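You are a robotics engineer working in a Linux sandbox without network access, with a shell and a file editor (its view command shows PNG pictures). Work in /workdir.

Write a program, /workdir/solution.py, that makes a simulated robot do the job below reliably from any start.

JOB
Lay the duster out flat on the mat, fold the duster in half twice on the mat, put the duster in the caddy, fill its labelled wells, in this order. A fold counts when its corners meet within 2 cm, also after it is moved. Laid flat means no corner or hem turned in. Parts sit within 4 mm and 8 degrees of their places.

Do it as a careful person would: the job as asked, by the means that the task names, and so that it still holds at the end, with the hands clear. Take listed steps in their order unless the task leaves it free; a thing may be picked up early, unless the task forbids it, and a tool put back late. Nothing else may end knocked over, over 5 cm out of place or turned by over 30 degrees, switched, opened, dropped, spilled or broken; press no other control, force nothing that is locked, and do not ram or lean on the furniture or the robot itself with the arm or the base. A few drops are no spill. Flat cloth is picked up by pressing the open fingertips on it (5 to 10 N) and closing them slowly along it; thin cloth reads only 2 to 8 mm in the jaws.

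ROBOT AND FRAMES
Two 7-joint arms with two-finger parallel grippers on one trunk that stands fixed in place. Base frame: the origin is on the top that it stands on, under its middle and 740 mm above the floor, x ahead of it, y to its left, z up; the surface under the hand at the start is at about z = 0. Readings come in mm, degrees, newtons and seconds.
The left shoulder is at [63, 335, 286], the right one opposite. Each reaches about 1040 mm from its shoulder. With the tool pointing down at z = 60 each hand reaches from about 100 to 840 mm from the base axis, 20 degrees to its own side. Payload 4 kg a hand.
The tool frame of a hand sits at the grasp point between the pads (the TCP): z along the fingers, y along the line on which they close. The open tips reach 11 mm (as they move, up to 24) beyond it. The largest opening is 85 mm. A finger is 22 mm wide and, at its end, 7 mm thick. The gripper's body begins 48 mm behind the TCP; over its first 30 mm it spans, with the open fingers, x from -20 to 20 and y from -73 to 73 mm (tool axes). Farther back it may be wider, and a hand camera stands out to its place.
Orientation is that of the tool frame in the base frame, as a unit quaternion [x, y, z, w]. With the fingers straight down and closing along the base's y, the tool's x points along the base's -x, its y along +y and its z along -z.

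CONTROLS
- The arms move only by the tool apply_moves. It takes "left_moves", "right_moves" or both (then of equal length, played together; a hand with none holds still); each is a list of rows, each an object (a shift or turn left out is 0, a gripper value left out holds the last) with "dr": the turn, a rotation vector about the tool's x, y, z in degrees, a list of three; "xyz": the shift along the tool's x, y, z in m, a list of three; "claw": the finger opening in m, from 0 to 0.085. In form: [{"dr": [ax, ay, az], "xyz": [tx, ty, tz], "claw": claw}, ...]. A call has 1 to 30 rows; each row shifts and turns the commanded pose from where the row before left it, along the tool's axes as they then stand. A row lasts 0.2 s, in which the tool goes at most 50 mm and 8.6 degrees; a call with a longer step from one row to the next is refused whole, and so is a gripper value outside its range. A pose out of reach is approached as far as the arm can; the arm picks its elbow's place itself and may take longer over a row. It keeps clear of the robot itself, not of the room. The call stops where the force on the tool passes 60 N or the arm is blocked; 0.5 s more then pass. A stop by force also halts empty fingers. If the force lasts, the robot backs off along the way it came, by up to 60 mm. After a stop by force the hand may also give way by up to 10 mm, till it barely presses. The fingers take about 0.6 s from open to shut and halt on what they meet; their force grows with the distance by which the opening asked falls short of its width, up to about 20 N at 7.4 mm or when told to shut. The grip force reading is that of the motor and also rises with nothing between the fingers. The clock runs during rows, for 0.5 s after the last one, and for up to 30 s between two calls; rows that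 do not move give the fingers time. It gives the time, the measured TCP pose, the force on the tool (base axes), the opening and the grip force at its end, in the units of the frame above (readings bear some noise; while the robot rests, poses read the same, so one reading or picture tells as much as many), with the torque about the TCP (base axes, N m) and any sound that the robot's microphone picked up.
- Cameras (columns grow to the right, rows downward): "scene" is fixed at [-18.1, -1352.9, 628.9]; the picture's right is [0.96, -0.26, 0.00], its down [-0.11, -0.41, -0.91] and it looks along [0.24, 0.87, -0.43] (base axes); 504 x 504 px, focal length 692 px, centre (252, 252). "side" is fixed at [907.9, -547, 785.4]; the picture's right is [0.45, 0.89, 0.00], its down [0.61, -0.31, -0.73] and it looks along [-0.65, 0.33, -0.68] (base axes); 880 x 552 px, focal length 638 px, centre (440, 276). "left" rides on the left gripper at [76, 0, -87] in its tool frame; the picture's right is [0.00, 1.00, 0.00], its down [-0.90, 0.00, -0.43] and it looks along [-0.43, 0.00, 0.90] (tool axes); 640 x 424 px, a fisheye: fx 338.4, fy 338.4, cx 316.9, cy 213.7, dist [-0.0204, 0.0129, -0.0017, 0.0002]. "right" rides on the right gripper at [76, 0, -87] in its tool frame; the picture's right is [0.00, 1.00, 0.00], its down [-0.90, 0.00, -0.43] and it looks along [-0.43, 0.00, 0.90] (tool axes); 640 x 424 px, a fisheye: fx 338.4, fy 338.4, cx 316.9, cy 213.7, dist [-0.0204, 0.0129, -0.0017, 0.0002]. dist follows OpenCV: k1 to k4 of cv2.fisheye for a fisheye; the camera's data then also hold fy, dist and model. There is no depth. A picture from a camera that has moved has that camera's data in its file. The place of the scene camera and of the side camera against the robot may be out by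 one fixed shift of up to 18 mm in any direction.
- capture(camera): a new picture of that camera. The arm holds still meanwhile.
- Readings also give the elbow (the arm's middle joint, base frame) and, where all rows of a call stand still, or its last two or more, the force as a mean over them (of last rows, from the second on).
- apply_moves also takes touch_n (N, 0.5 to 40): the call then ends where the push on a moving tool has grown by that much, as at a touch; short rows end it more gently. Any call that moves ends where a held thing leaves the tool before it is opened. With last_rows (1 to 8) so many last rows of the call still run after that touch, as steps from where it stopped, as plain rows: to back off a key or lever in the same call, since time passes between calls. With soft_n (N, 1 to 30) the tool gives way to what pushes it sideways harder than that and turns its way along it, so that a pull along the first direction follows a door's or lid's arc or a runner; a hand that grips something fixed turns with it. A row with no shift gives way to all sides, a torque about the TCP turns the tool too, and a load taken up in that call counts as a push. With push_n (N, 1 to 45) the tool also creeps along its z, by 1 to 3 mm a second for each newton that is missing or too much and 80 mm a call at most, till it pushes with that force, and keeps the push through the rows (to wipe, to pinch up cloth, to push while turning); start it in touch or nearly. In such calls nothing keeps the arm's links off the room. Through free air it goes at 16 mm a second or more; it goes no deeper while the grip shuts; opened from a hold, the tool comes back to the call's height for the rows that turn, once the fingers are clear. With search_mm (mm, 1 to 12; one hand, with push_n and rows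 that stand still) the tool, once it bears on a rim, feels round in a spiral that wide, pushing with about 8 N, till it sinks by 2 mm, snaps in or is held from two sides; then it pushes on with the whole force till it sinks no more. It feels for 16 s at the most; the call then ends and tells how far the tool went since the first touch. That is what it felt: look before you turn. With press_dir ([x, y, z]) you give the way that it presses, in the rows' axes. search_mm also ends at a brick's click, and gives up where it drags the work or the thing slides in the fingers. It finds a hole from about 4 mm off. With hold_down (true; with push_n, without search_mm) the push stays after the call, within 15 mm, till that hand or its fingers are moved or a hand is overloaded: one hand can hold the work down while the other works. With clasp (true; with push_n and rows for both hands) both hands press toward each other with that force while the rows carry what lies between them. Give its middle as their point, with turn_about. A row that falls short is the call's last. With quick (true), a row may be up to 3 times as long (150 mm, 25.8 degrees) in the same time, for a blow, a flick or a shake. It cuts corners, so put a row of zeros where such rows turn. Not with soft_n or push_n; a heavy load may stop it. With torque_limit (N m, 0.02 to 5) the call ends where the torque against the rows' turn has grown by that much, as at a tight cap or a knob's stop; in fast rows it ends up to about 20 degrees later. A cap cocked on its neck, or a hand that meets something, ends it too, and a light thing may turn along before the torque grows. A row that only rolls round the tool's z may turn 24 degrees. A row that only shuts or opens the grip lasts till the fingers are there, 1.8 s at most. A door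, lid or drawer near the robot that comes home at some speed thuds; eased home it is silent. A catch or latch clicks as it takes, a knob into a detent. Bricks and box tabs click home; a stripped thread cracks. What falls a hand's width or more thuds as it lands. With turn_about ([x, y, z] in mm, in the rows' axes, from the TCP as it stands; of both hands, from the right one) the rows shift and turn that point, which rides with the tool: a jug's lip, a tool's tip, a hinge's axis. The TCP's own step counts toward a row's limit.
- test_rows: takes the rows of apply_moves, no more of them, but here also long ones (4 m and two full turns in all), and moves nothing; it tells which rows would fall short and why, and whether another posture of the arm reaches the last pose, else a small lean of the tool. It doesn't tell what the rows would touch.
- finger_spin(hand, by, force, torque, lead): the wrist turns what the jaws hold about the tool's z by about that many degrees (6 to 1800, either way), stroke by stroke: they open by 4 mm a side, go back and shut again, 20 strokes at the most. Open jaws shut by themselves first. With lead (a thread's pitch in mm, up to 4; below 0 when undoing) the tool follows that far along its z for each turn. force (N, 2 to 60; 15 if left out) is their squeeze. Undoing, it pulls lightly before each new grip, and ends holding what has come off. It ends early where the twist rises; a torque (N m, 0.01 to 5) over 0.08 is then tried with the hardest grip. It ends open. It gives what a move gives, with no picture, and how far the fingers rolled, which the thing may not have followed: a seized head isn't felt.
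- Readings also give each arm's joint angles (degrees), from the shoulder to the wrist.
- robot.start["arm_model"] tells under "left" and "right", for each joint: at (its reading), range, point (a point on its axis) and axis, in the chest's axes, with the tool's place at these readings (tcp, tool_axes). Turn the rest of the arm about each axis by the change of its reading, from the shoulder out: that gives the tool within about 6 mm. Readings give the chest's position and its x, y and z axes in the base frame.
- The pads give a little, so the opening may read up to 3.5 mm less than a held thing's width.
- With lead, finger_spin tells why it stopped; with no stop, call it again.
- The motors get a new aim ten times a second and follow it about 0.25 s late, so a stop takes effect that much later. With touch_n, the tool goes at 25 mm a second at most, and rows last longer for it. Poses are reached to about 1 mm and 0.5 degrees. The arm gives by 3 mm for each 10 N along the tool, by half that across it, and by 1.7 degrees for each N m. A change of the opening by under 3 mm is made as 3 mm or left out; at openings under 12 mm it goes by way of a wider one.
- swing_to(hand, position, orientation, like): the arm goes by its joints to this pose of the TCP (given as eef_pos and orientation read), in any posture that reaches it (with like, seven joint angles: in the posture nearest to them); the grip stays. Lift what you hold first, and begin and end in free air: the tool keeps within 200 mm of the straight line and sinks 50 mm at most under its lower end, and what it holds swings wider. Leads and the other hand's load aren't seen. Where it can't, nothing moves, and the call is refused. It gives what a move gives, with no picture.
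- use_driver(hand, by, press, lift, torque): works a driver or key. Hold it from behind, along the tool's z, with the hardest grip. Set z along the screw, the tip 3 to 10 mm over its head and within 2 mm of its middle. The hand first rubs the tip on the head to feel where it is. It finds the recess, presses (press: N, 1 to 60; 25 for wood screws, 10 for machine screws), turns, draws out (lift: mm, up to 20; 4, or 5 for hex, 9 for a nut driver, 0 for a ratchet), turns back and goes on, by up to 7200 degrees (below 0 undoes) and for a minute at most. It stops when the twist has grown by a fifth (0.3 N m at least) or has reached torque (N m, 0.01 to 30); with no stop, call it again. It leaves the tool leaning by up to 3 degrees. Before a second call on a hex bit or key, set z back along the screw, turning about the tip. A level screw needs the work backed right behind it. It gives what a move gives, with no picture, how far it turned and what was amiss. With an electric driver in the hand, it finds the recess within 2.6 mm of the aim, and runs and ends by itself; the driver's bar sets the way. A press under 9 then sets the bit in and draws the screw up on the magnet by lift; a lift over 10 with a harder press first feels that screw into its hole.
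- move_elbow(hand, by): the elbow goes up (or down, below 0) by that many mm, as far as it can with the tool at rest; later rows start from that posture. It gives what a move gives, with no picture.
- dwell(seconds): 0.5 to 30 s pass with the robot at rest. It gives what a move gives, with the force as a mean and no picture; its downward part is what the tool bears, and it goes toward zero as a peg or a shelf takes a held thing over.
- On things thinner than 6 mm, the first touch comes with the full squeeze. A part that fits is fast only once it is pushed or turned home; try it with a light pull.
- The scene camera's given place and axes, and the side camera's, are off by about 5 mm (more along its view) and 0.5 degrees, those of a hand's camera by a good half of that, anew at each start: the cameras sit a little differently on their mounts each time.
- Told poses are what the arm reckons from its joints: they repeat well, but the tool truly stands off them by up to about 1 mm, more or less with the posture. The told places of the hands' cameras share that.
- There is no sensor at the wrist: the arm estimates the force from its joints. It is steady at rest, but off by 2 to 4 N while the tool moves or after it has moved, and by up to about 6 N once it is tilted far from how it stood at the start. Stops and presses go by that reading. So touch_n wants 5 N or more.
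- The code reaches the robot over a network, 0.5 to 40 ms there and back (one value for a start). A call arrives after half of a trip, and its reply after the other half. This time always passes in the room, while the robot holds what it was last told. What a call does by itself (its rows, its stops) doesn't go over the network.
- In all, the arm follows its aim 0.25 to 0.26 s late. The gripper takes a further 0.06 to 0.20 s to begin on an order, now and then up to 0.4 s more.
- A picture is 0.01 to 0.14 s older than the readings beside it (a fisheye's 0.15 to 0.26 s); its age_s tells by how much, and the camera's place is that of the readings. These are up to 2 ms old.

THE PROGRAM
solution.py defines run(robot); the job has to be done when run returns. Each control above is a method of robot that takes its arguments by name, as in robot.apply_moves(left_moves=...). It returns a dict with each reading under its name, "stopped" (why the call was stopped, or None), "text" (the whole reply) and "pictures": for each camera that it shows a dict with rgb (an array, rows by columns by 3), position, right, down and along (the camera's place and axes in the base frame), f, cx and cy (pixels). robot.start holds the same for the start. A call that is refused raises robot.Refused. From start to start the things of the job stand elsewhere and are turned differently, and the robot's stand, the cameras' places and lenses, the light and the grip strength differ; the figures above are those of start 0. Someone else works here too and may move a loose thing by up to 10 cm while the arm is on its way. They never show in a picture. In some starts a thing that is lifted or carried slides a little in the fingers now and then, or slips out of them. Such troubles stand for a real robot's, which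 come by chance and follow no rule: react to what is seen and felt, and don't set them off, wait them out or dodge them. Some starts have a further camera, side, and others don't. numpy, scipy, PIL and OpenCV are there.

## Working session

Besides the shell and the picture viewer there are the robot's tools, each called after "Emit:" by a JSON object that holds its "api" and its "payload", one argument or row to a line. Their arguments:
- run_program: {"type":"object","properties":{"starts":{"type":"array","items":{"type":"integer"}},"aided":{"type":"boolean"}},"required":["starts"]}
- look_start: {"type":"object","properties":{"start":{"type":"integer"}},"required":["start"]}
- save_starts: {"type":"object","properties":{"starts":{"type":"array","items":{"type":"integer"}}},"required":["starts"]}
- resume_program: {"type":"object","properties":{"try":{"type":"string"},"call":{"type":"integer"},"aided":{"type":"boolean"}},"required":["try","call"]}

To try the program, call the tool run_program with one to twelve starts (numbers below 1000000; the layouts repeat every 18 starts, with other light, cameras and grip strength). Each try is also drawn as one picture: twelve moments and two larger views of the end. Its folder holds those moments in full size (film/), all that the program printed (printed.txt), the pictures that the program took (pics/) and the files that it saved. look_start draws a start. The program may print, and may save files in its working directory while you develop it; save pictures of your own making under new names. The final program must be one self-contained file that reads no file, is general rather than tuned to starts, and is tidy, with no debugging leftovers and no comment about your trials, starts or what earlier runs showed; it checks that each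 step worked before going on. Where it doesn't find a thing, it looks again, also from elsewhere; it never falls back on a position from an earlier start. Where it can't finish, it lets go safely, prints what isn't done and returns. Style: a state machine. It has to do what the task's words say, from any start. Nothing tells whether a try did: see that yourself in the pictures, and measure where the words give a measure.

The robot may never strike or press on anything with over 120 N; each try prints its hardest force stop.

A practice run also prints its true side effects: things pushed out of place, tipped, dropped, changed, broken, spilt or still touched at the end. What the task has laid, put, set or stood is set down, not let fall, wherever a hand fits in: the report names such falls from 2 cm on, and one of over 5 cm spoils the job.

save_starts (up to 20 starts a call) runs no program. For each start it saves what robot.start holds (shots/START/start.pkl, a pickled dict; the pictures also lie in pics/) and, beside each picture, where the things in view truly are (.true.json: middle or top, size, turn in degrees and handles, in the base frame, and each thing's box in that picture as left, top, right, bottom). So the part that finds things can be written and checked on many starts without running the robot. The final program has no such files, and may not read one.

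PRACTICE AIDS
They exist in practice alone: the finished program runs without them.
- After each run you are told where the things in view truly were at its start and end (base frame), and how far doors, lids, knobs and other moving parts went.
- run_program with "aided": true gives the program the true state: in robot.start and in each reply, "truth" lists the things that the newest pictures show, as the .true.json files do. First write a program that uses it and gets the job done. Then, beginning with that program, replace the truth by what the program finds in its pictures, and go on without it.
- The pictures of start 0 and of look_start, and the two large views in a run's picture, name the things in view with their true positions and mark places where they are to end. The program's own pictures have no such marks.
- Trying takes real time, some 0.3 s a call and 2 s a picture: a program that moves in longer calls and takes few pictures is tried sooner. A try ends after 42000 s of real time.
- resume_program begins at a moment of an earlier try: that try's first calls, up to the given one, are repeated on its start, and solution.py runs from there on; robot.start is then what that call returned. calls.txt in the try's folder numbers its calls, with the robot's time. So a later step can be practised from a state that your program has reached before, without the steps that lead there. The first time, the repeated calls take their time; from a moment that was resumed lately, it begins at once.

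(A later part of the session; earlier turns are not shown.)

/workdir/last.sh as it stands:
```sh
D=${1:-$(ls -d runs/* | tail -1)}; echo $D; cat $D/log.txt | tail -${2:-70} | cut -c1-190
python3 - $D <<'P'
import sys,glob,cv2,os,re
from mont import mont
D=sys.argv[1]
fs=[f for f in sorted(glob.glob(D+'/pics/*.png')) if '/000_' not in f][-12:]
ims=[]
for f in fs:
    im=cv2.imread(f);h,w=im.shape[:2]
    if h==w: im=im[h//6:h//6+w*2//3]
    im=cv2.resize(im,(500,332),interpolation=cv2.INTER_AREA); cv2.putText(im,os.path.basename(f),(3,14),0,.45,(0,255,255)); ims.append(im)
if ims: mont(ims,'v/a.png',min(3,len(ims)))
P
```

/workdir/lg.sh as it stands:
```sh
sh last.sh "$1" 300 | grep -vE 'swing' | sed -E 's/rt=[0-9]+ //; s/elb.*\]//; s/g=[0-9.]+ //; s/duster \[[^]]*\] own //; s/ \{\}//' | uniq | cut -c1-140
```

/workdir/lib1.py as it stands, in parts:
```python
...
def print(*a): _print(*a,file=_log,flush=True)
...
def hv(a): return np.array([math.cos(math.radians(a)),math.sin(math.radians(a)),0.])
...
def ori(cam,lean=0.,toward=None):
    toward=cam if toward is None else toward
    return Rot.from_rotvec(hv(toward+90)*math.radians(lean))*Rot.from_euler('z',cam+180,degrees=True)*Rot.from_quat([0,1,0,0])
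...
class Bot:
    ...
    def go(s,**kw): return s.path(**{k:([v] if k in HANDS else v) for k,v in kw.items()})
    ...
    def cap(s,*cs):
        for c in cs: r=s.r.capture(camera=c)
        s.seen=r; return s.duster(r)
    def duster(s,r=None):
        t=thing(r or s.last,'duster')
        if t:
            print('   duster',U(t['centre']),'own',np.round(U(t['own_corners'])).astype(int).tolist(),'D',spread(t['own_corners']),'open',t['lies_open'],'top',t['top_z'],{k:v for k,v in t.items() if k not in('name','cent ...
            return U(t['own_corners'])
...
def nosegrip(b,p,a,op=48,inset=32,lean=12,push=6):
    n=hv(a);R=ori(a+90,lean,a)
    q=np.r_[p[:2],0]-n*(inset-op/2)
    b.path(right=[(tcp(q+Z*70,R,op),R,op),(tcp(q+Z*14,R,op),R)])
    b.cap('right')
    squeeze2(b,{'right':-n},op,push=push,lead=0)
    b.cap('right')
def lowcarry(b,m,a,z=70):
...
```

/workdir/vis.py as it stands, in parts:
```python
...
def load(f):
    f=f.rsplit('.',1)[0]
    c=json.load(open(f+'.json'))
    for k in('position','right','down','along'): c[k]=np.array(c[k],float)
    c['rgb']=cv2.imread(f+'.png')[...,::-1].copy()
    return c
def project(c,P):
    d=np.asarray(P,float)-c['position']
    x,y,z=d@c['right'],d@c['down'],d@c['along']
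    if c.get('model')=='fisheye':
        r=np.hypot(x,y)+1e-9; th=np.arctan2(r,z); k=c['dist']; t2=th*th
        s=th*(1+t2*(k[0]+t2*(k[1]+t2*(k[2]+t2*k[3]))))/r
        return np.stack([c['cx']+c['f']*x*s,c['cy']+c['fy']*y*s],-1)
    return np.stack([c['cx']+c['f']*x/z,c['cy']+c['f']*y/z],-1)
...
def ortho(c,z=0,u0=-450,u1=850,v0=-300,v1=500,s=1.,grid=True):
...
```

View /workdir/v/a.png

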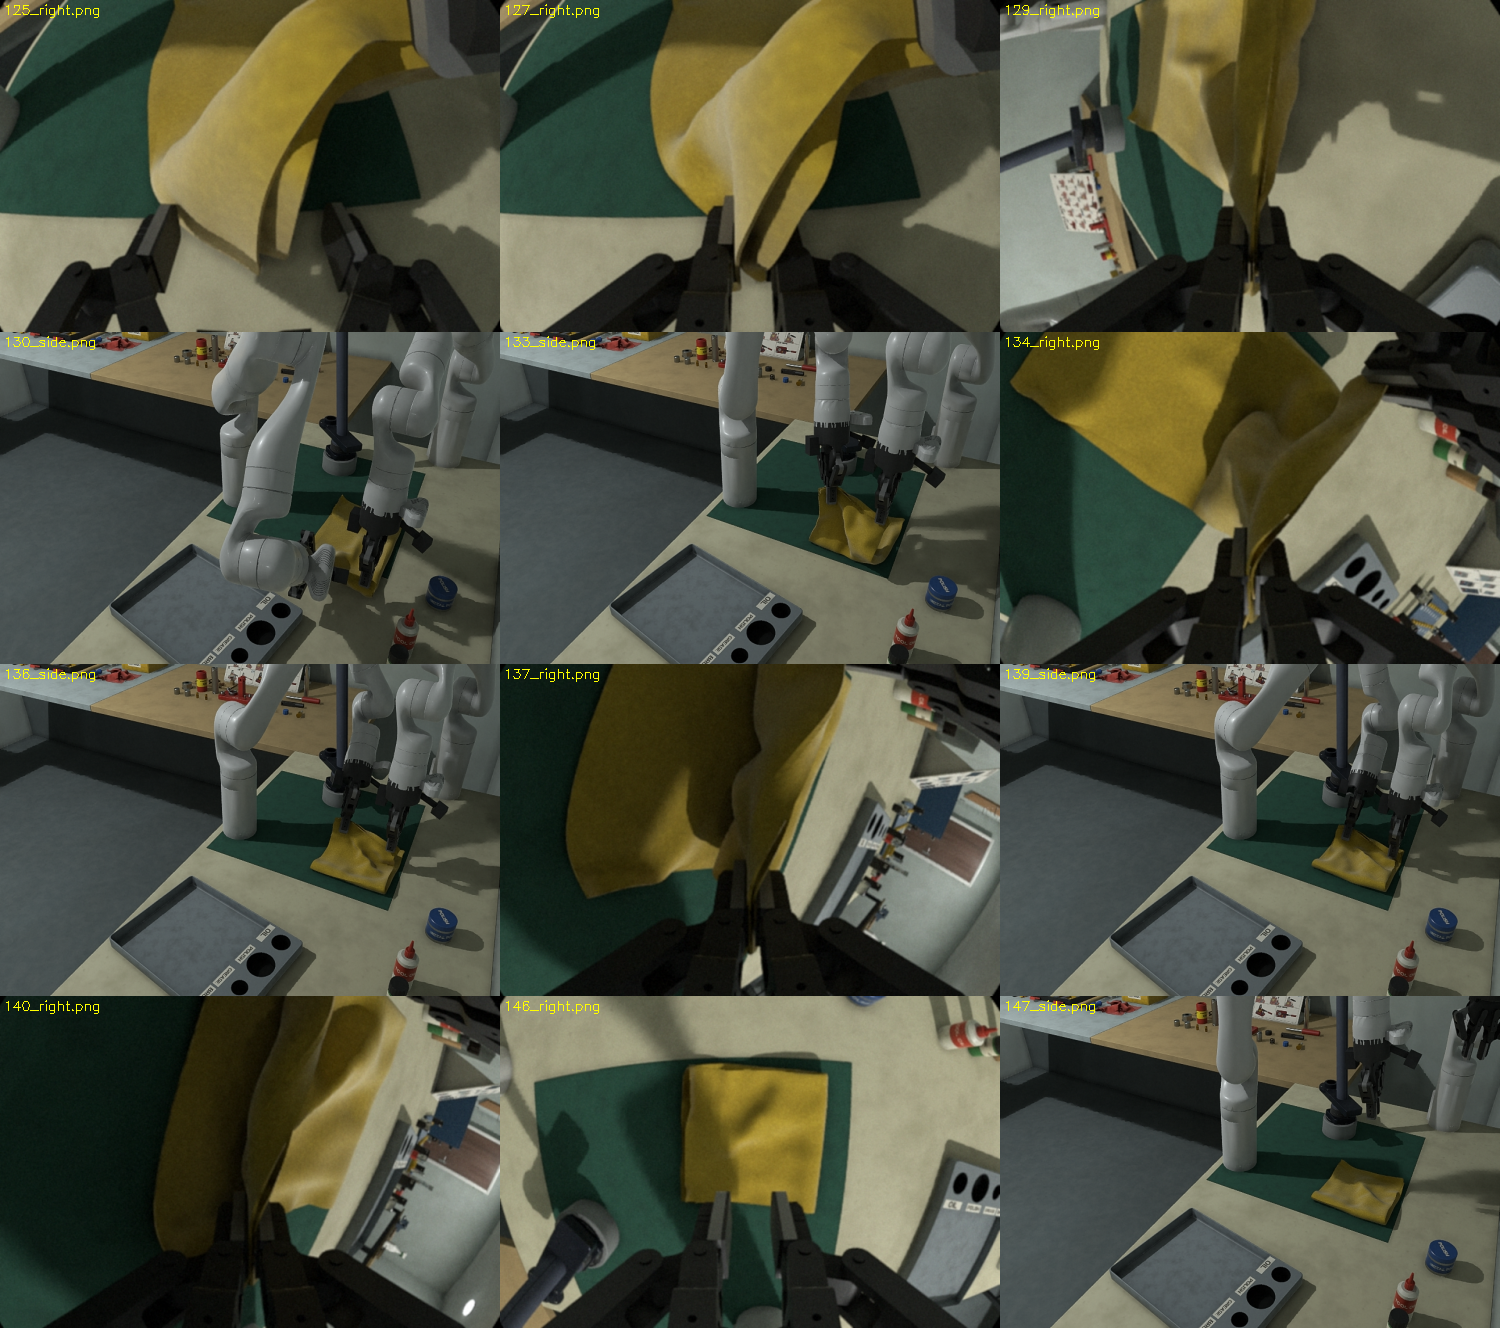

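```bash
cd /workdir; tail -1 runs/069_start4/calls.txt; cat > e59.py <<'EOF'
def run(robot):
    b=Bot(robot)
    b.duster(robot.start)
    nosegrip(b,[197,140],0)
    lowcarry(b,np.array([497,-100,0]),-11)
EOF
cat lib1.py e59.py > solution.py; python3 - <<'EOF'
from vis import *
import glob
f=sorted(glob.glob('/workdir/runs/069_start4/pics/*_right.png'))[-1]
cv2.imwrite('v/b.png',ortho(load(f),8,-50,300,0,300,2.5))
EOF
```

```text
112 209.6 s capture
```

View /workdir/v/b.png

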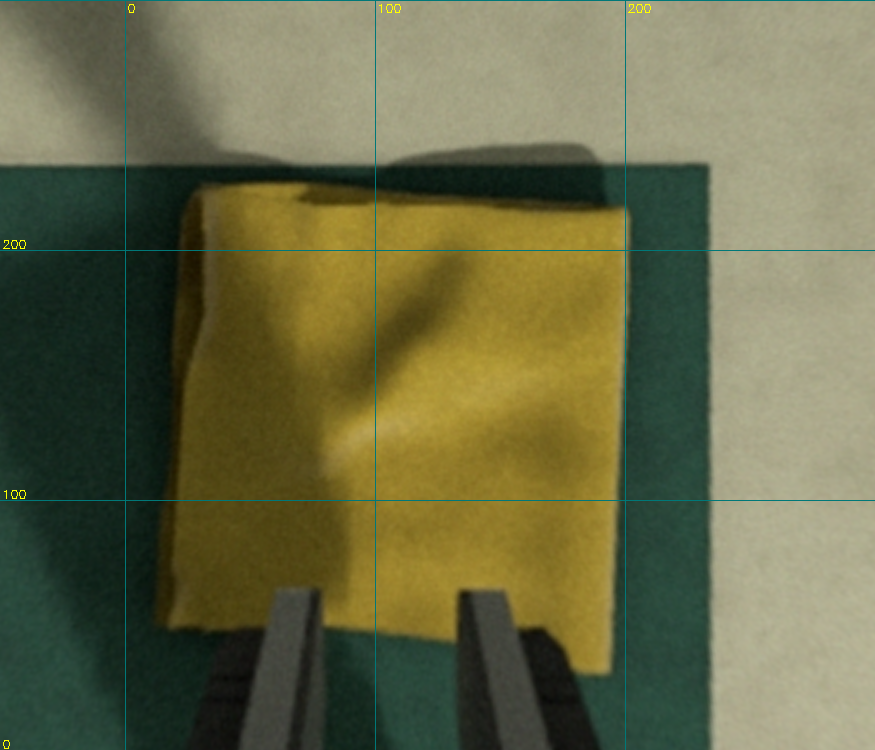

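```bash
cd /workdir; sed -i 's/\[197,140\],0/[197,130],-3/' e59.py; cat lib1.py e59.py > solution.py
```

```text
(no output)
```

Emit:
{"api": "resume_program", "payload": {
  "try": "069_start4",
  "call": 112,
  "aided": true
}}

```text
start 4: the program ran to its end; ended at 226 s after 15 calls; force stops 0; side effects: none; picture: runs/070_start4/film.png
truly, at the start (base frame, mm): duster middle [393.0, -526.0, 17.0], its own corners [[247.0, -512.0, 12.0], [364.0, -676.0, 5.0], [498.0, -587.0, 5.0], [402.0, -381.0, 5.0]], 34% lying open; mat top [110.0, -103.0, 2.0], turned 45.0 degrees; caddy top [391.0, -525.0, 4.0], turned 34.0 degrees; caddy middle [423.0, -503.0, 13.0], turned -56.0 degrees; tool oil dropper middle [174.0, -436.0, 54.0], turned -32.0 degrees; polish tin middle [396.0, -254.0, 23.0], turned 71.0 degrees; grease stick middle [266.0, -404.0, 40.0], turned 110.0 degrees; round brush middle [287.0, -322.0, 53.0], turned -50.0 degrees; deep twenty-four socket middle [585.0, -682.0, 33.0], turned -57.0 degrees; spark plug socket middle [641.0, -623.0, 32.0], turned -66.0 degrees; short thirty-two socket middle [524.0, -744.0, 19.0], turned 151.0 degrees; tall socket extension middle [639.0, -740.0, 63.0], turned -75.0 degrees; deep eighteen socket middle [576.0, -797.0, 33.0], turned 165.0 degrees; drive adaptor middle [705.0, -565.0, 20.0], turned -58.0 degrees; deep twenty-seven socket middle [699.0, -679.0, 33.0], turned -60.0 degrees; short twenty-four socket middle [756.0, -619.0, 19.0], turned 175.0 degrees
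truly, at the end (base frame, mm): duster middle [394.0, -526.0, 9.0], its own corners [[272.0, -495.0, 11.0], [276.0, -501.0, 11.0], [284.0, -506.0, 22.0], [280.0, -499.0, 6.0]], 26% lying open; mat top [110.0, -103.0, 2.0], turned 45.0 degrees; caddy top [391.0, -525.0, 4.0], turned 34.0 degrees; caddy middle [423.0, -503.0, 13.0], turned -56.0 degrees; tool oil dropper middle [606.0, -178.0, 54.0], turned 145.0 degrees; polish tin middle [528.0, -39.0, 23.0], turned -12.0 degrees; grease stick middle [652.0, -227.0, 40.0], turned -96.0 degrees; round brush middle [708.0, -276.0, 53.0], turned 85.0 degrees; deep twenty-four socket middle [585.0, -682.0, 33.0], turned -57.0 degrees; short thirty-two socket middle [524.0, -744.0, 19.0], turned 151.0 degrees; spark plug socket middle [641.0, -623.0, 32.0], turned -66.0 degrees; tall socket extension middle [639.0, -740.0, 63.0], turned -75.0 degrees; deep eighteen socket middle [576.0, -797.0, 33.0], turned 165.0 degrees; drive adaptor middle [705.0, -565.0, 20.0], turned -58.0 degrees; deep twenty-seven socket middle [699.0, -679.0, 33.0], turned -60.0 degrees
```

```bash
cd /workdir; sh lg.sh
```

```text
runs/070_start4
   [[12, 53, 14], [18, 52, 14], [21, 57, 25], [21, 56, 7]] D (9, 18) open 0.26 top 30.0
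t=211.5 r [193.5 129.4  33.6] F=[0.3, -1.2, 1.1] gap=48.7 J=[ 24  35   3 125 -29  28  47]  
   [[12, 53, 14], [18, 52, 14], [21, 57, 25], [21, 56, 7]] D (9, 18) open 0.26 top 30.0
t=215.1 r [169.4 131.2  29.1] F=[1.1, -2.5, 7.3] gap=8.4 J=[ 27  35   1 127 -31  25  45]  
   [[4, 52, 14], [8, 51, 13], [13, 56, 25], [11, 55, 7]] D (11, 18) open 0.25 top 35.0
t=219.1 r [380.5 -72.8  99.8] F=[-0.6, -0.7, 1.4] gap=3.6 J=[-22  32  12 115 -18  59  81]  
   [[221, -92, 9], [226, -95, 9], [238, -93, 22], [230, -91, 4]] D (17, 21) open 0.21 top 93.0
t=222.0 r [ 577.5 -115.3   44.3] F=[-0.5, -0.1, 1.5] gap=3.6 J=[-32  55  14  76 -17  75  85]  
   [[392, -163, 12], [400, -163, 12], [408, -162, 22], [400, -159, 7]] D (16, 19) open 0.25 top 36.0
t=223.3 r [ 577.8 -115.    44.3] F=[-0.4, -0.3, 1.4] gap=24.4 J=[-32  55  14  76 -17  75  85]  
   [[392, -163, 11], [399, -164, 10], [408, -162, 22], [400, -160, 6]] D (16, 20) open 0.26 top 32.0
t=224.4 r [ 592.1 -118.7  124.8] F=[-0.3, -0.3, 0.6] gap=40.3 J=[-33  50  14  70 -15  86  83]  
t=225.8 r [ 489.1 -139.5  229.9] F=[0.7, -1.2, 0.8] gap=40.3 J=[-31  12  16 110 -16  58  89]  
   [[392, -163, 11], [399, -164, 11], [408, -162, 22], [400, -160, 6]] D (16, 20) open 0.26 top 32.0
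```

View /workdir/v/a.png

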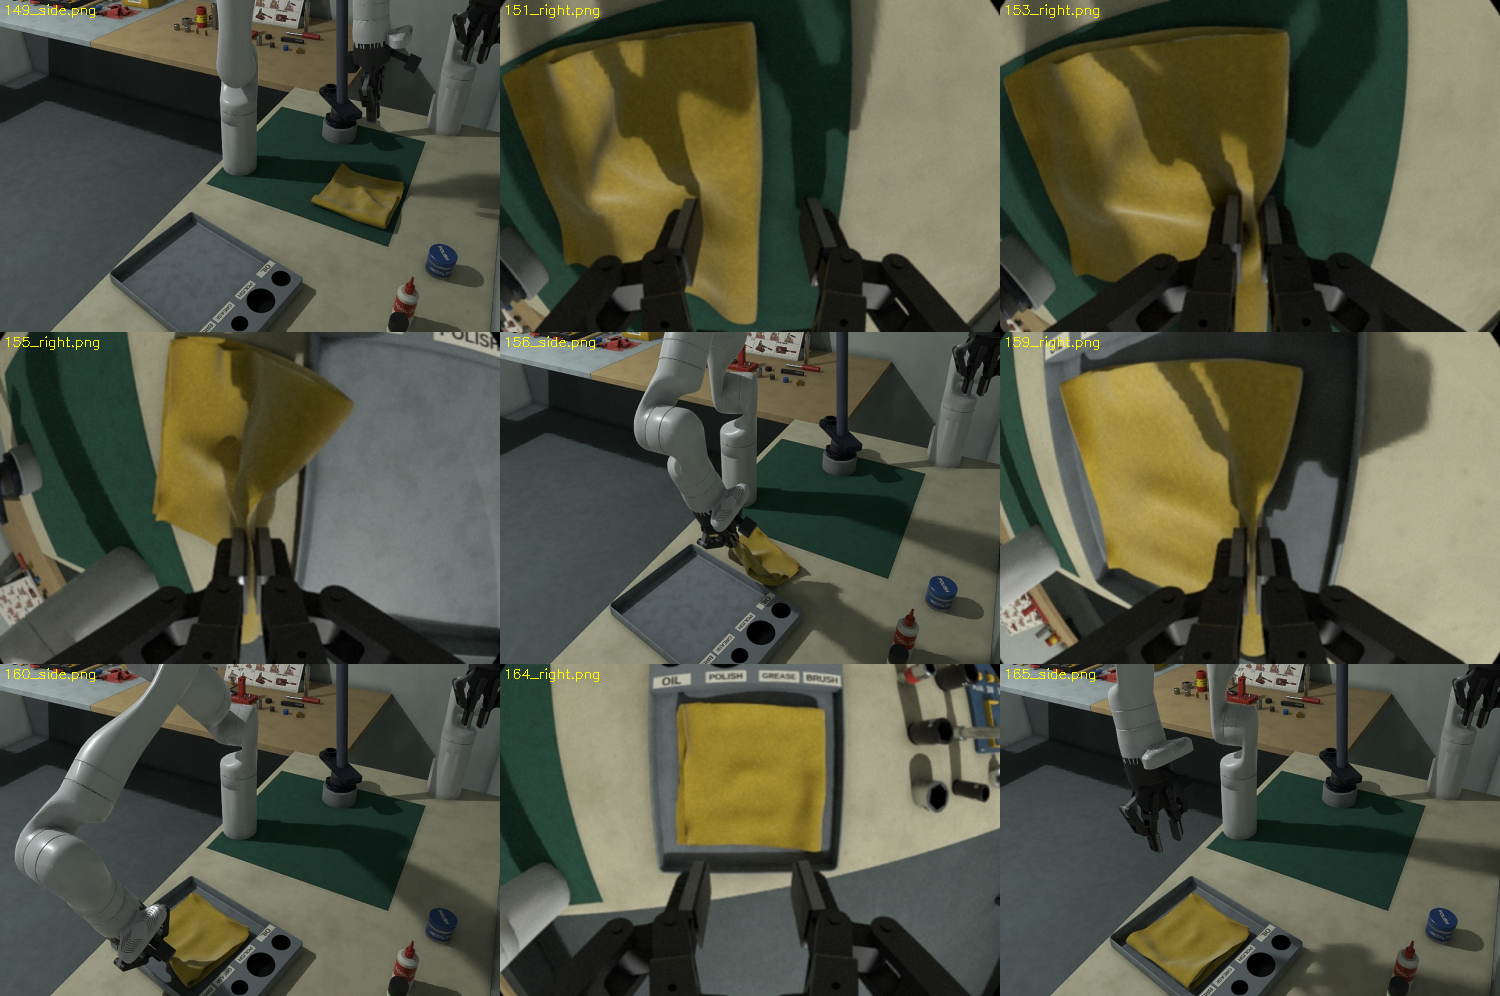

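```bash
cd /workdir; tail -1 runs/070_start4/calls.txt; ls shots/4 shots/4/pics; python3 - <<'EOF'
import json,glob
for f in glob.glob('/workdir/shots/4/**/*side*.true.json',recursive=True):
    for t in json.load(open(f)) if isinstance(json.load(open(f)),list) else json.load(open(f)).get('things',[]):
        if any(k in t['name'] for k in('caddy','oil','polish','grease','brush','well','mat')): print(t)
EOF
cat start0/pics/000_side.json | head -50; ls start0/pics
```

```text
127 225.8 s capture
shots/4:
pics
start.pkl

shots/4/pics:
000_left.json
000_left.png
000_left.true.json
000_right.json
000_right.png
000_right.true.json
000_scene.json
000_scene.png
000_scene.true.json
000_side.json
000_side.png
000_side.true.json
{'name': 'mat', 'top': [110.0, -103.0, 2.0], 'size': [464.0, 464.0], 'yaw': 45.0}
{'name': 'caddy', 'top': [391.0, -525.0, 4.0], 'size': [224.0, 224.0], 'yaw': 34.0}
{'name': 'caddy', 'centre': [423.0, -503.0, 13.0], 'size': [232.0, 310.0, 26.0], 'yaw': -56.0, 'tilt': 0, 'foot_top_z': [0.0, 26.0], 'box': [192, 352, 533, 552]}
{'name': 'tool oil dropper', 'centre': [174.0, -436.0, 54.0], 'size': [35.0, 35.0, 108.0], 'yaw': -32.0, 'tilt': 0, 'foot_top_z': [0.0, 108.0], 'box': [356, 268, 384, 340]}
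{'name': 'polish tin', 'centre': [396.0, -254.0, 23.0], 'size': [52.0, 52.0, 46.0], 'yaw': 71.0, 'tilt': 0, 'foot_top_z': [0.0, 46.0], 'box': [534, 370, 580, 426]}
{'name': 'grease stick', 'centre': [266.0, -404.0, 40.0], 'size': [30.0, 30.0, 80.0], 'yaw': 110.0, 'tilt': 0, 'foot_top_z': [0.0, 80.0], 'box': [397, 314, 422, 376]}
{'name': 'round brush', 'centre': [287.0, -322.0, 53.0], 'size': [26.0, 26.0, 106.0], 'yaw': -50.0, 'tilt': 0, 'foot_top_z': [0.0, 106.0], 'box': [464, 298, 486, 373]}
{"position": [907.9, -547.0, 785.4], "right": [0.4493, 0.8934, 0.0], "down": [0.6112, -0.3074, -0.7293], "along": [-0.6515, 0.3277, -0.6842], "f": 638.5, "cx": 440.0, "cy": 276.0, "age_s": 0.09}000_left.json
000_left.png
000_right.json
000_right.png
000_scene.json
000_scene.png
000_side.json
000_side.png
```

View /workdir/runs/070_start4/film.png

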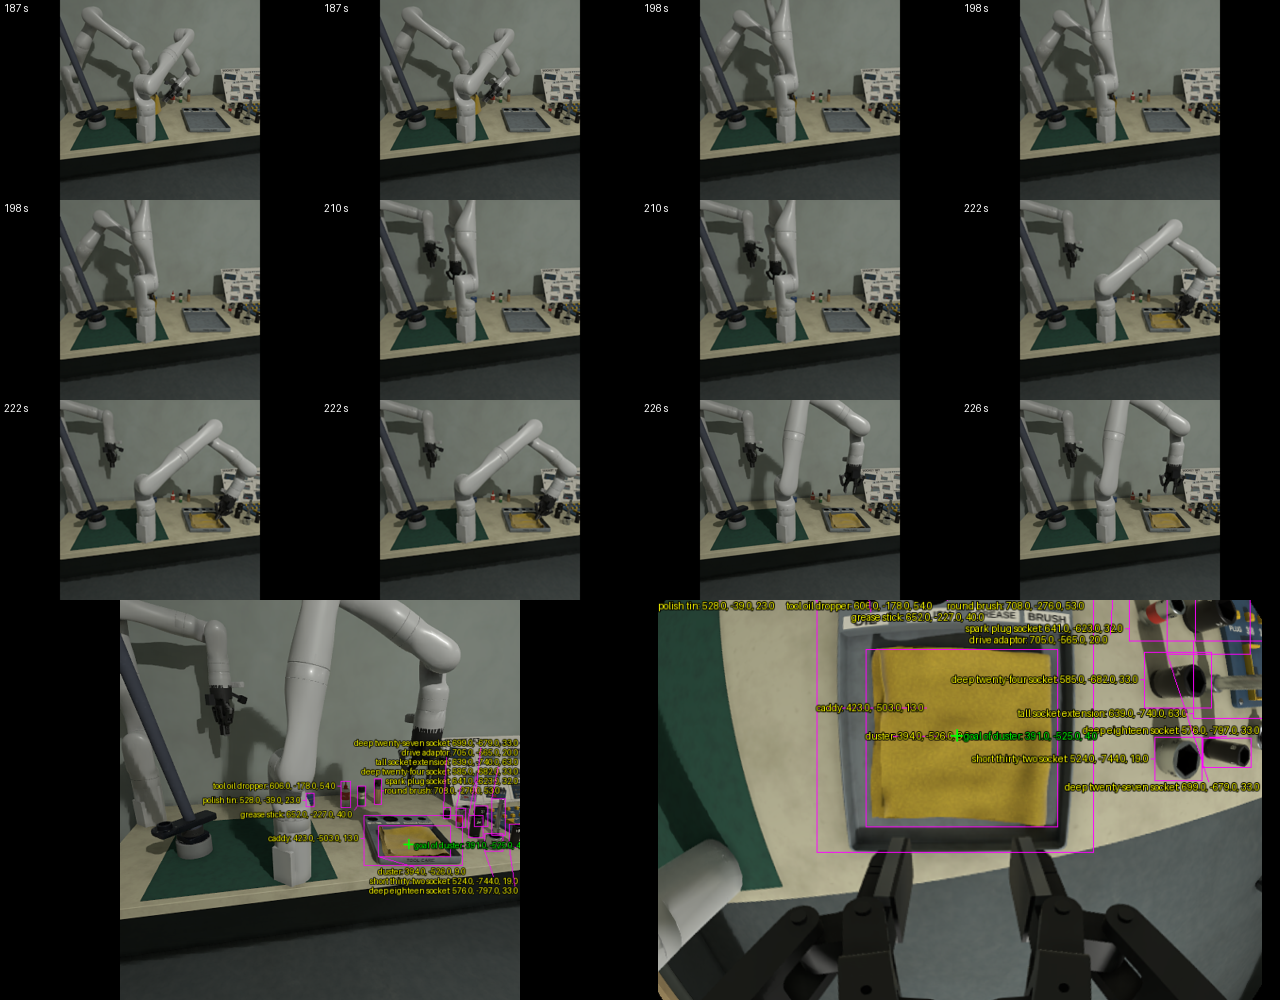

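```bash
cd /workdir; cat >> lib1.py <<'EOF'
def look(b,h,p,z,cam,tilt=0):
    """camera z above p, looking straight down"""
    R=ori(cam,25-tilt,cam+180)
    return np.r_[p[:2],z]-R.apply([76,0,-87]),R
EOF
cat > e60.py <<'EOF'
def run(robot):
    b=Bot(robot)
    m=np.array([497,-100,0.]);a=-11;n=hv(a);e=hv(a+90)
    w=m+e*150
    b.go(right=look(b,'right',w,260,a+90)+(85,));b.cap('right')
    b.go(right=look(b,'right',w,180,a+90));b.cap('right')
    b.go(right=look(b,'right',np.array([420,230]),400,60));b.cap('right')
    b.go(right=look(b,'right',np.array([440,280]),260,60));b.cap('right')
    b.go(right=look(b,'right',np.array([250,320]),260,70));b.cap('right')
    print([t for t in b.last['truth']])
EOF
cat lib1.py e60.py > solution.py
```

```text
(no output)
```

Emit:
{"api": "resume_program", "payload": {
  "try": "070_start4",
  "call": 127,
  "aided": true
}}

```text
start 4: the program ran to its end; ended at 235 s after 10 calls; force stops 0; side effects: none; picture: runs/071_start4/film.png
truly, at the start (base frame, mm): duster middle [393.0, -526.0, 17.0], its own corners [[247.0, -512.0, 12.0], [364.0, -676.0, 5.0], [498.0, -587.0, 5.0], [402.0, -381.0, 5.0]], 34% lying open; mat top [110.0, -103.0, 2.0], turned 45.0 degrees; caddy top [391.0, -525.0, 4.0], turned 34.0 degrees; caddy middle [423.0, -503.0, 13.0], turned -56.0 degrees; tool oil dropper middle [174.0, -436.0, 54.0], turned -32.0 degrees; polish tin middle [396.0, -254.0, 23.0], turned 71.0 degrees; grease stick middle [266.0, -404.0, 40.0], turned 110.0 degrees; round brush middle [287.0, -322.0, 53.0], turned -50.0 degrees; deep twenty-four socket middle [585.0, -682.0, 33.0], turned -57.0 degrees; spark plug socket middle [641.0, -623.0, 32.0], turned -66.0 degrees; short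 thirty-two socket middle [524.0, -744.0, 19.0], turned 151.0 degrees; tall socket extension middle [639.0, -740.0, 63.0], turned -75.0 degrees; deep eighteen socket middle [576.0, -797.0, 33.0], turned 165.0 degrees; drive adaptor middle [705.0, -565.0, 20.0], turned -58.0 degrees; deep twenty-seven socket middle [699.0, -679.0, 33.0], turned -60.0 degrees; short twenty-four socket middle [756.0, -619.0, 19.0], turned 175.0 degrees
truly, at the end (base frame, mm): duster middle [394.0, -526.0, 9.0], its own corners [[272.0, -495.0, 11.0], [276.0, -501.0, 11.0], [284.0, -506.0, 22.0], [280.0, -499.0, 6.0]], 26% lying open; mat top [110.0, -103.0, 2.0], turned 45.0 degrees; caddy top [391.0, -525.0, 4.0], turned 34.0 degrees; caddy middle [423.0, -503.0, 13.0], turned -56.0 degrees; tool oil dropper middle [606.0, -178.0, 54.0], turned 145.0 degrees; polish tin middle [528.0, -39.0, 23.0], turned -12.0 degrees; grease stick middle [652.0, -227.0, 40.0], turned -96.0 degrees; round brush middle [708.0, -276.0, 53.0], turned 85.0 degrees
```

```bash
cd /workdir; sh lg.sh
```

```text
runs/071_start4
t=227.3 r [518.9  15.9 148.9] F=[0.3, -1.2, 0.3] gap=85.1 J=[-30  25   3 115 -41  38  99]  
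   [[392, -163, 11], [399, -164, 11], [408, -162, 22], [400, -160, 6]] D (16, 20) open 0.26 top 32.0
t=228.2 r [520.   16.1  69. ] F=[0.7, -0.4, 0.8] gap=85.1 J=[-36  35  -4 119 -55  25 117]  
   [[392, -163, 11], [399, -164, 11], [408, -162, 22], [400, -160, 6]] D (16, 20) open 0.26 top 32.0
t=230.7 r [404.7 202.7 289. ] F=[1.6, -2.0, -0.6] gap=85.1 J=[ 43  11  42 106 -19  43  23]  
   [[392, -163, 11], [399, -164, 11], [408, -162, 22], [400, -160, 6]] D (16, 20) open 0.26 top 32.0
t=232.8 r [424.1 252.4 149.6] F=[0.7, -1.3, 0.7] gap=85.1 J=[ 28  29  25 110 -40  23  42]  
   [[392, -163, 11], [399, -164, 11], [408, -162, 22], [400, -160, 6]] D (16, 20) open 0.26 top 32.0
t=234.5 r [238.6 289.6 147. ] F=[1.4, -2.4, 0.8] gap=85.1 J=[ 58  26  32 118 -36  18  26]  
   [[392, -163, 11], [399, -164, 11], [408, -162, 22], [400, -160, 6]] D (16, 20) open 0.26 top 32.0
[{'name': 'duster', 'centre': [394.0, -526.0, 9.0], 'corners': [[272.0, -495.0, 11.0], [369.0, -653.0, 12.0], [512.0, -552.0, 20.0], [423.0,
```

View /workdir/v/a.png

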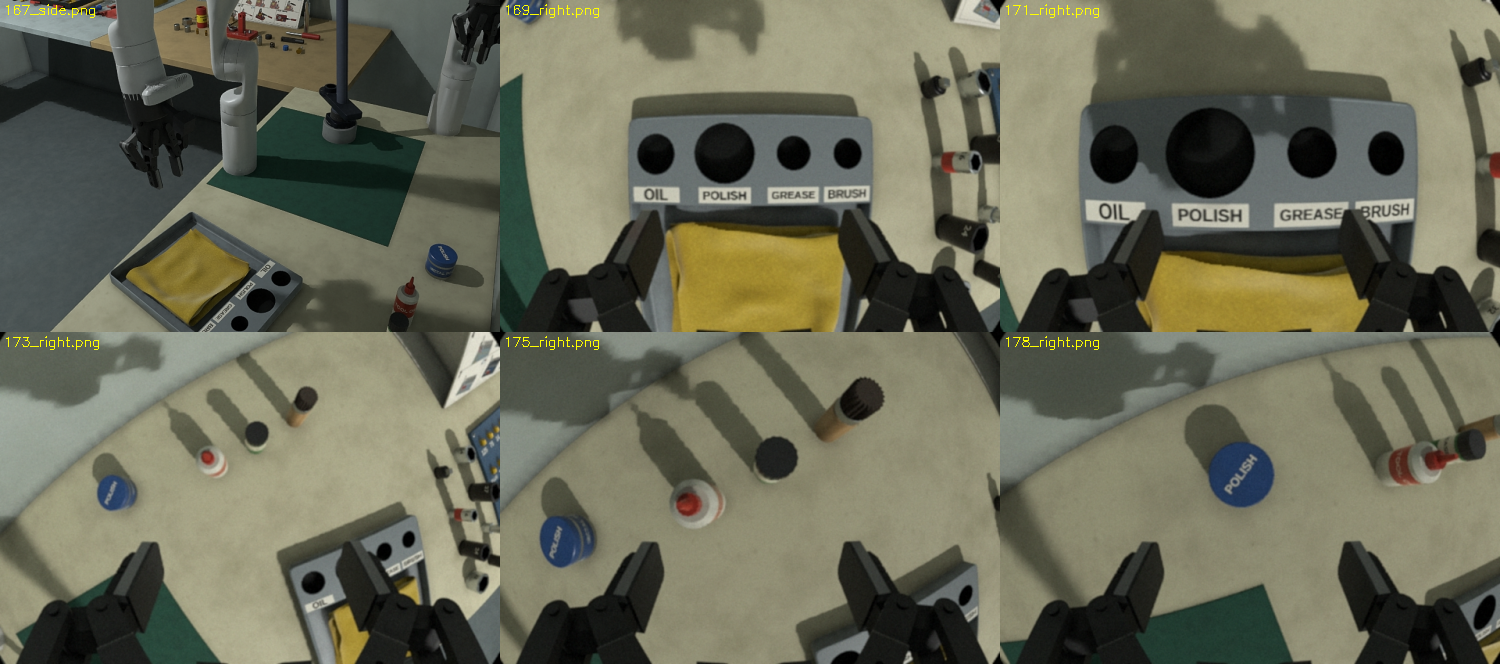

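```bash
cd /workdir; python3 - <<'EOF'
from vis import *
import glob
from lib0 import uv
R='/workdir/runs/071_start4/pics/'
m=np.array([497.1,-99.7]);a=math.radians(-11);n=np.array([math.cos(a),math.sin(a)]);e=np.array([-n[1],n[0]])
ims=[]
for f in('169_right.png','171_right.png','173_right.png'):
    c=load(R+f);s=2.
    im=ortho(c,26,380,680,-30,130,s,False);ims.append(im)
    g=im.max(2)
    k,lab,st,ce=cv2.connectedComponentsWithStats((g<35).astype(np.uint8))
    for i in range(1,k):
        if st[i,4]>1500:
            p=np.array([380+ce[i,0]/s,130-ce[i,1]/s]);print(f,p.round(1),((p-m)@n).round(1),((p-m)@e).round(1),'D',round(2*math.sqrt(st[i,4]/math.pi)/s,1),st[i,2:4]/s)
cv2.imwrite('v/b.png',np.vstack(ims))
EOF
```

```text
169_right.png [442.2  74.2] -87.1 160.3 D 36.3 [36.5 36.5]
169_right.png [505.9  62.2] -22.3 160.6 D 52.7 [53. 53.]
169_right.png [566.7  50.7] 39.6 160.9 D 29.5 [29.5 30. ]
169_right.png [617.7  41.1] 91.5 161.2 D 27.5 [28.  27.5]
169_right.png [405.8  -7.1] -107.3 73.5 D 23.3 [53.  52.5]
169_right.png [527.8  -5. ] 12.0 98.8 D 26.5 [149.   35.5]
171_right.png [442.6  72.3] -86.3 158.4 D 37.1 [37. 37.]
171_right.png [505.5  60.4] -22.3 158.8 D 53.5 [53.5 53.5]
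171_right.png [566.   49.1] 39.3 159.2 D 30.2 [30.5 30.5]
171_right.png [616.6  39.3] 90.8 159.3 D 27.9 [28. 28.]
171_right.png [468.6  -7.6] -45.5 85.0 D 67.3 [219.5  62. ]
173_right.png [441.8  70.9] -86.8 156.9 D 34.4 [35. 34.]
173_right.png [526.1  10.4] 7.5 113.6 D 76.4 [111.5 108.5]
173_right.png [615.7  39.1] 90.0 158.9 D 25.1 [25. 25.]
```

View /workdir/v/b.png

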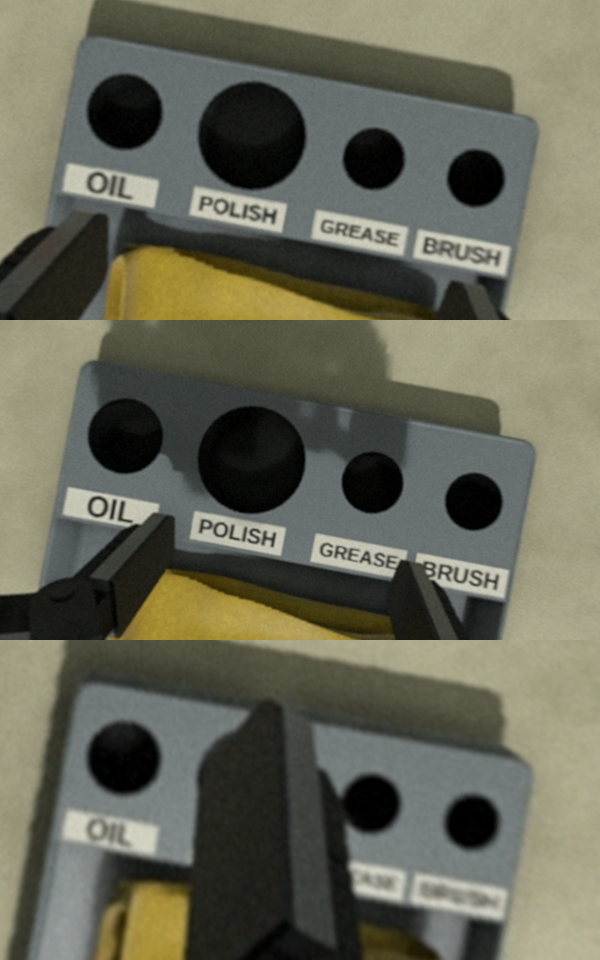

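```bash
cd /workdir; python3 - <<'EOF'
from vis import *
ims=[]
import json
for s in (0,4,7,11):
  for cam in('scene','side'):
    try:c=load(f'shots/{s}/pics/000_{cam}.png')
    except Exception as e: continue
    T=json.load(open(f'shots/{s}/pics/000_{cam}.true.json'))
    T=T if isinstance(T,list) else T['things']
    row=[]
    for nm in('oil','polish','grease','brush'):
        t=[t for t in T if nm in t['name']]
        if not t: row.append(np.zeros((260,160,3),np.uint8));continue
        p=np.array(t[0]['centre']);p[2]=0
        d=p-c['position'];r=np.cross(d,[0,0,1]);r/=np.linalg.norm(r)
        X,Zz=np.meshgrid(np.arange(-40,40,.5),np.arange(120,-10,-.5))
        q=project(c,p+X[...,None]*r+Zz[...,None]*[0,0,1]).astype(np.float32)
        im=cv2.remap(c['rgb'][...,::-1].copy(),q[...,0],q[...,1],cv2.INTER_CUBIC)
        for z in range(0,120,20): cv2.line(im,(0,int((120-z)*2)),(12,int((120-z)*2)),(0,255,255))
        row.append(im)
    if cam=='scene':ims.append(np.hstack(row))
cv2.imwrite('v/b.png',np.vstack([np.hstack(ims[:2]),np.hstack(ims[2:4])]))
EOF
head -60 runs/005_start4/log.txt 2>/dev/null | cut -c1-150; ls runs/005_start4; cat runs/005_start4/printed.txt | head -50 | cut -c1-150
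```

```text
calls.txt
film
film.png
pics
printed.txt
solution.py
   duster [499.2 -99.   17. ] own [[386, -192, 12], [585, -226, 5], [617, -68, 5], [403, 10, 5]] open 0.34 top 55.0 {}
t=1.3 rt=1 l [149.2 200.  300.5] F=[-1.4, 0.3, 1.6] gap=85.1 g=0.0 J=[ 53  26   0  74   0  80 127] elb=[-158  250  663] 
swing left [ 67.1   5.   -0.1 112.5   0.   62.4  22.7] 0.0
t=7.3 rt=3 l [-49.9 150.3 249.7] F=[0.9, 0.9, -0.1] gap=85.1 g=0.1 J=[ 68   5   1 113   0  62  23] elb=[-305  261  705] 
swing right [12.7 40.4  0.1 87.1  0.  87.6  0.2] 0.0
t=14.9 rt=5 r [308.9  95.7 162. ] F=[-0.3, -1.0, 1.6] gap=85.1 g=0.1 J=[12 40 -1 87  0 88  0] elb=[277  31 606] 
t=15.8 rt=1 r [308.9  95.7 161.9] F=[-0.3, -1.0, 1.7] gap=73.9 g=0.1 J=[12 40 -1 87  0 88  0] elb=[277  31 606] 
t=17.3 rt=1 r [309.   95.3  31.8] F=[-0.3, -0.8, 1.0] gap=73.9 g=0.0 J=[12 53 -1 91  1 71  0] elb=[311  85 539] 
t=19.2 rt=1 r [309.   95.2  31.8] F=[-0.4, -0.8, 1.0] gap=0.0 g=17.1 J=[12 53 -1 91  1 71  0] elb=[310  84 539] 
t=20.3 rt=1 r [309.1  95.7 142.9] F=[-0.6, -1.5, 1.3] gap=0.0 g=18.0 J=[12 42 -1 88  0 84  0] elb=[282  36 600] 
t=24.1 rt=3 r [619.6 300.3 139.4] F=[-0.8, -1.6, 0.1] gap=0.0 g=17.7 J=[  5  51 -15  71  55  52  90] elb=[339  52 551] 
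t=25.2 rt=1 r [619.8 300.9  32.4] F=[0.9, -0.7, -0.4] gap=0.0 g=17.3 J=[ 8 60 -9 74 60 43 79] elb=[349  90 499] 
t=26.9 rt=1 r [619.4 300.5  32.2] F=[0.5, -0.5, -0.6] gap=73.9 g=0.1 J=[ 8 60 -9 74 60 43 79] elb=[349  90 499] 
t=28.2 rt=1 r [620.3 298.5 161.3] F=[0.1, -1.3, -0.5] gap=73.6 g=0.0 J=[  5  49 -15  71  53  53  92] elb=[334  42 563] 
swing right [  1.8  27.2   0.  110.3   0.1  77.5   0.1] 0.0
t=33.5 rt=3 r [279.9 -29.3 174.8] F=[-1.0, -1.3, 0.6] gap=73.9 g=0.1 J=[  2  27   0 110   0  78   0] elb=[260 -59 660] 
t=34.4 rt=1 r [279.9 -29.3 174.8] F=[-0.9, -1.3, 0.6] gap=47.6 g=0.0 J=[  2  27   0 110   0  78   0] elb=[260 -59 660] 
t=35.8 rt=1 r [280.4 -30.5  45.1] F=[-0.7, -2.1, 0.5] gap=47.9 g=0.0 J=[  2  44   0 115   0  56   0] elb=[327  13 591] 
t=37.5 rt=2 r [280.4 -30.6  45.2] F=[-1.6, -1.1, 0.9] gap=26.9 g=24.7 J=[  2  44   0 115   0  56   0] elb=[327  13 591] 
t=38.6 rt=1 r [280.2 -29.8 155.5] F=[-0.4, -0.5, -0.7] gap=26.9 g=24.9 J=[  2  29   0 112   0  74   0] elb=[269 -50 654] 
t=42.7 rt=4 r [543.3 301.1 151.6] F=[0.2, -0.8, -0.3] gap=26.9 g=25.0 J=[  9  46 -18  80  58  55  80] elb=[307  47 578] 
t=43.8 rt=1 r [545.1 300.6  46.4] F=[-0.1, -1.0, 0.4] gap=26.9 g=25.0 J=[ 11  55 -13  84  66  46  67] elb=[320  88 528] 
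t=45.3 rt=1 r [545.3 300.6  46.3] F=[0.1, -0.9, 0.7] gap=47.9 g=0.0 J=[ 11  55 -13  84  66  46  67] elb=[320  88 528] 
t=46.6 rt=1 r [545.  300.  175.8] F=[-0.1, -1.4, 0.7] gap=47.9 g=0.1 J=[  8  44 -19  78  56  57  83] elb=[305  36 588] 
swing right [-19.9  26.4  -0.  111.8   0.1  76.8   0.1] 0.1
t=51.4 rt=3 r [ 322.7 -102.1  174.7] F=[-0.9, -0.7, -0.6] gap=47.9 g=0.1 J=[-20  26   0 112   0  77   0] elb=[ 296 -121  663] 
t=52.3 rt=1 r [ 323.  -102.4  174.7] F=[-0.8, -0.8, -0.5] gap=52.1 g=0.0 J=[-20  26   0 112   0  77   0] elb=[ 296 -121  663] 
t=53.6 rt=1 r [ 322.5 -102.5   44.9] F=[-0.5, -1.0, 1.3] gap=52.1 g=0.1 J=[-19  43   1 117   0  56   1] elb=[388 -76 592] 
t=55.3 rt=1 r [ 322.9 -102.7   45. ] F=[-0.6, -1.2, 1.2] gap=28.3 g=24.9 J=[-20  43   1 117   0  55   0] elb=[388 -78 593] 
t=56.4 rt=1 r [ 323.3 -102.1  155.2] F=[-0.7, -1.4, 0.3] gap=28.3 g=24.7 J=[-19  28   1 113   0  73   0] elb=[ 309 -114  655] 
t=60.9 rt=5 r [469.4 299.5 155. ] F=[0.3, -0.2, -1.4] gap=28.3 g=24.9 J=[ 12  44 -25  86  63  61  69] elb=[290  44 590] 
t=62.2 rt=1 r [471.1 300.4  45.6] F=[1.5, -0.5, -0.4] gap=28.3 g=24.5 J=[ 15  54 -19  90  71  52  56] elb=[301  94 536] 
t=63.5 rt=1 r [471.1 300.4  45.6] F=[1.6, -0.5, 0.1] gap=52.4 g=0.0 J=[ 15  54 -19  90  71  52  56] elb=[301  94 536] 
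t=64.8 rt=1 r [469.9 298.7 175.9] F=[1.5, -1.4, 0.3] gap=52.4 g=0.1 J=[ 11  42 -26  86  61  62  71] elb=[287  34 599] 
swing right [-43.2  19.6  -0.1 122.7   0.1  72.7   0.1] 0.1
t=69.0 rt=3 r [ 280.5 -190.4  180.4] F=[-1.0, -1.2, 0.6] gap=52.4 g=0.1 J=[-44  20   0 123   0  73   0] elb=[ 266 -198  682] 
t=70.0 rt=1 r [ 280.5 -190.4  180.4] F=[-0.9, -1.2, 0.6] gap=57.1 g=0.1 J=[-44  20   0 123   0  73   0] elb=[ 266 -198  682] 
t=71.3 rt=1 r [ 280.4 -190.2   49.7] F=[0.5, -0.6, 1.2] gap=57.1 g=0.0 J=[-43  40   0 128   0  47   1] elb=[ 394 -192  610] 
t=73.0 rt=1 r [ 280.4 -190.1   49.4] F=[0.2, -0.5, 0.8] gap=35.6 g=24.5 J=[-43  40   0 128   0  47   0] elb=[ 394 -190  610] 
t=74.1 rt=1 r [ 280.8 -190.3  160.2] F=[0.0, -0.8, -0.7] gap=35.6 g=24.3 J=[-42  22   1 124   0  68   0] elb=[ 283 -194  676] 
t=79.4 rt=5 r [392.4 301.5 161.5] F=[0.2, -0.3, -0.8] gap=35.6 g=24.8 J=[ 14  44 -36  90  66  69  59] elb=[283  48 590] 
t=80.5 rt=1 r [394.9 300.   50.6] F=[0.3, -0.3, -0.5] gap=35.6 g=24.2 J=[ 16  55 -31  94  76  62  46] elb=[297  99 532] 
t=82.0 rt=1 r [395.2 299.5  50.1] F=[0.4, -0.4, 0.0] gap=57.7 g=0.1 J=[ 16  55 -31  94  76  62  46] elb=[297  99 532] 
t=83.3 rt=1 r [395.3 299.7 179.9] F=[0.0, -0.4, -0.3] gap=57.7 g=0.0 J=[ 12  43 -37  89  65  71  61] elb=[284  39 597] 
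   duster [499.2 -99.   17. ] own [[386, -192, 12], [585, -226, 5], [617, -68, 5], [403, 10, 5]] open 0.34 top 55.0 {}
swing right [-49.6  10.2  -0.1 115.9  -9.6  62.7 -40.3] 0.0
t=89.0 rt=3 r [ 411.  -171.1  212.2] F=[0.0, -1.4, -0.6] gap=57.7 g=0.1 J=[-46  10   4 116 -10  63 -39] elb=[ 199 -203  700] 
   duster [499.2 -99.   17. ] own [[386, -192, 12], [585, -226, 5], [617, -68, 5], [403, 10, 5]] open 0.34 top 55.0 {}
t=90.9 rt=1 r [ 414.4 -175.8  100.4] F=[-0.2, 0.0, 0.9] gap=30.5 g=0.0 J=[-49  24   1 125 -14  41 -33] elb=[ 292 -214  672] 
t=92.0 rt=2 r [ 413.9 -175.4   32.9] F=[-0.1, -0.7, 0.9] gap=30.5 g=0.0 J=[-50  34   0 128 -17  28 -30] elb=[ 360 -223  634] 
```

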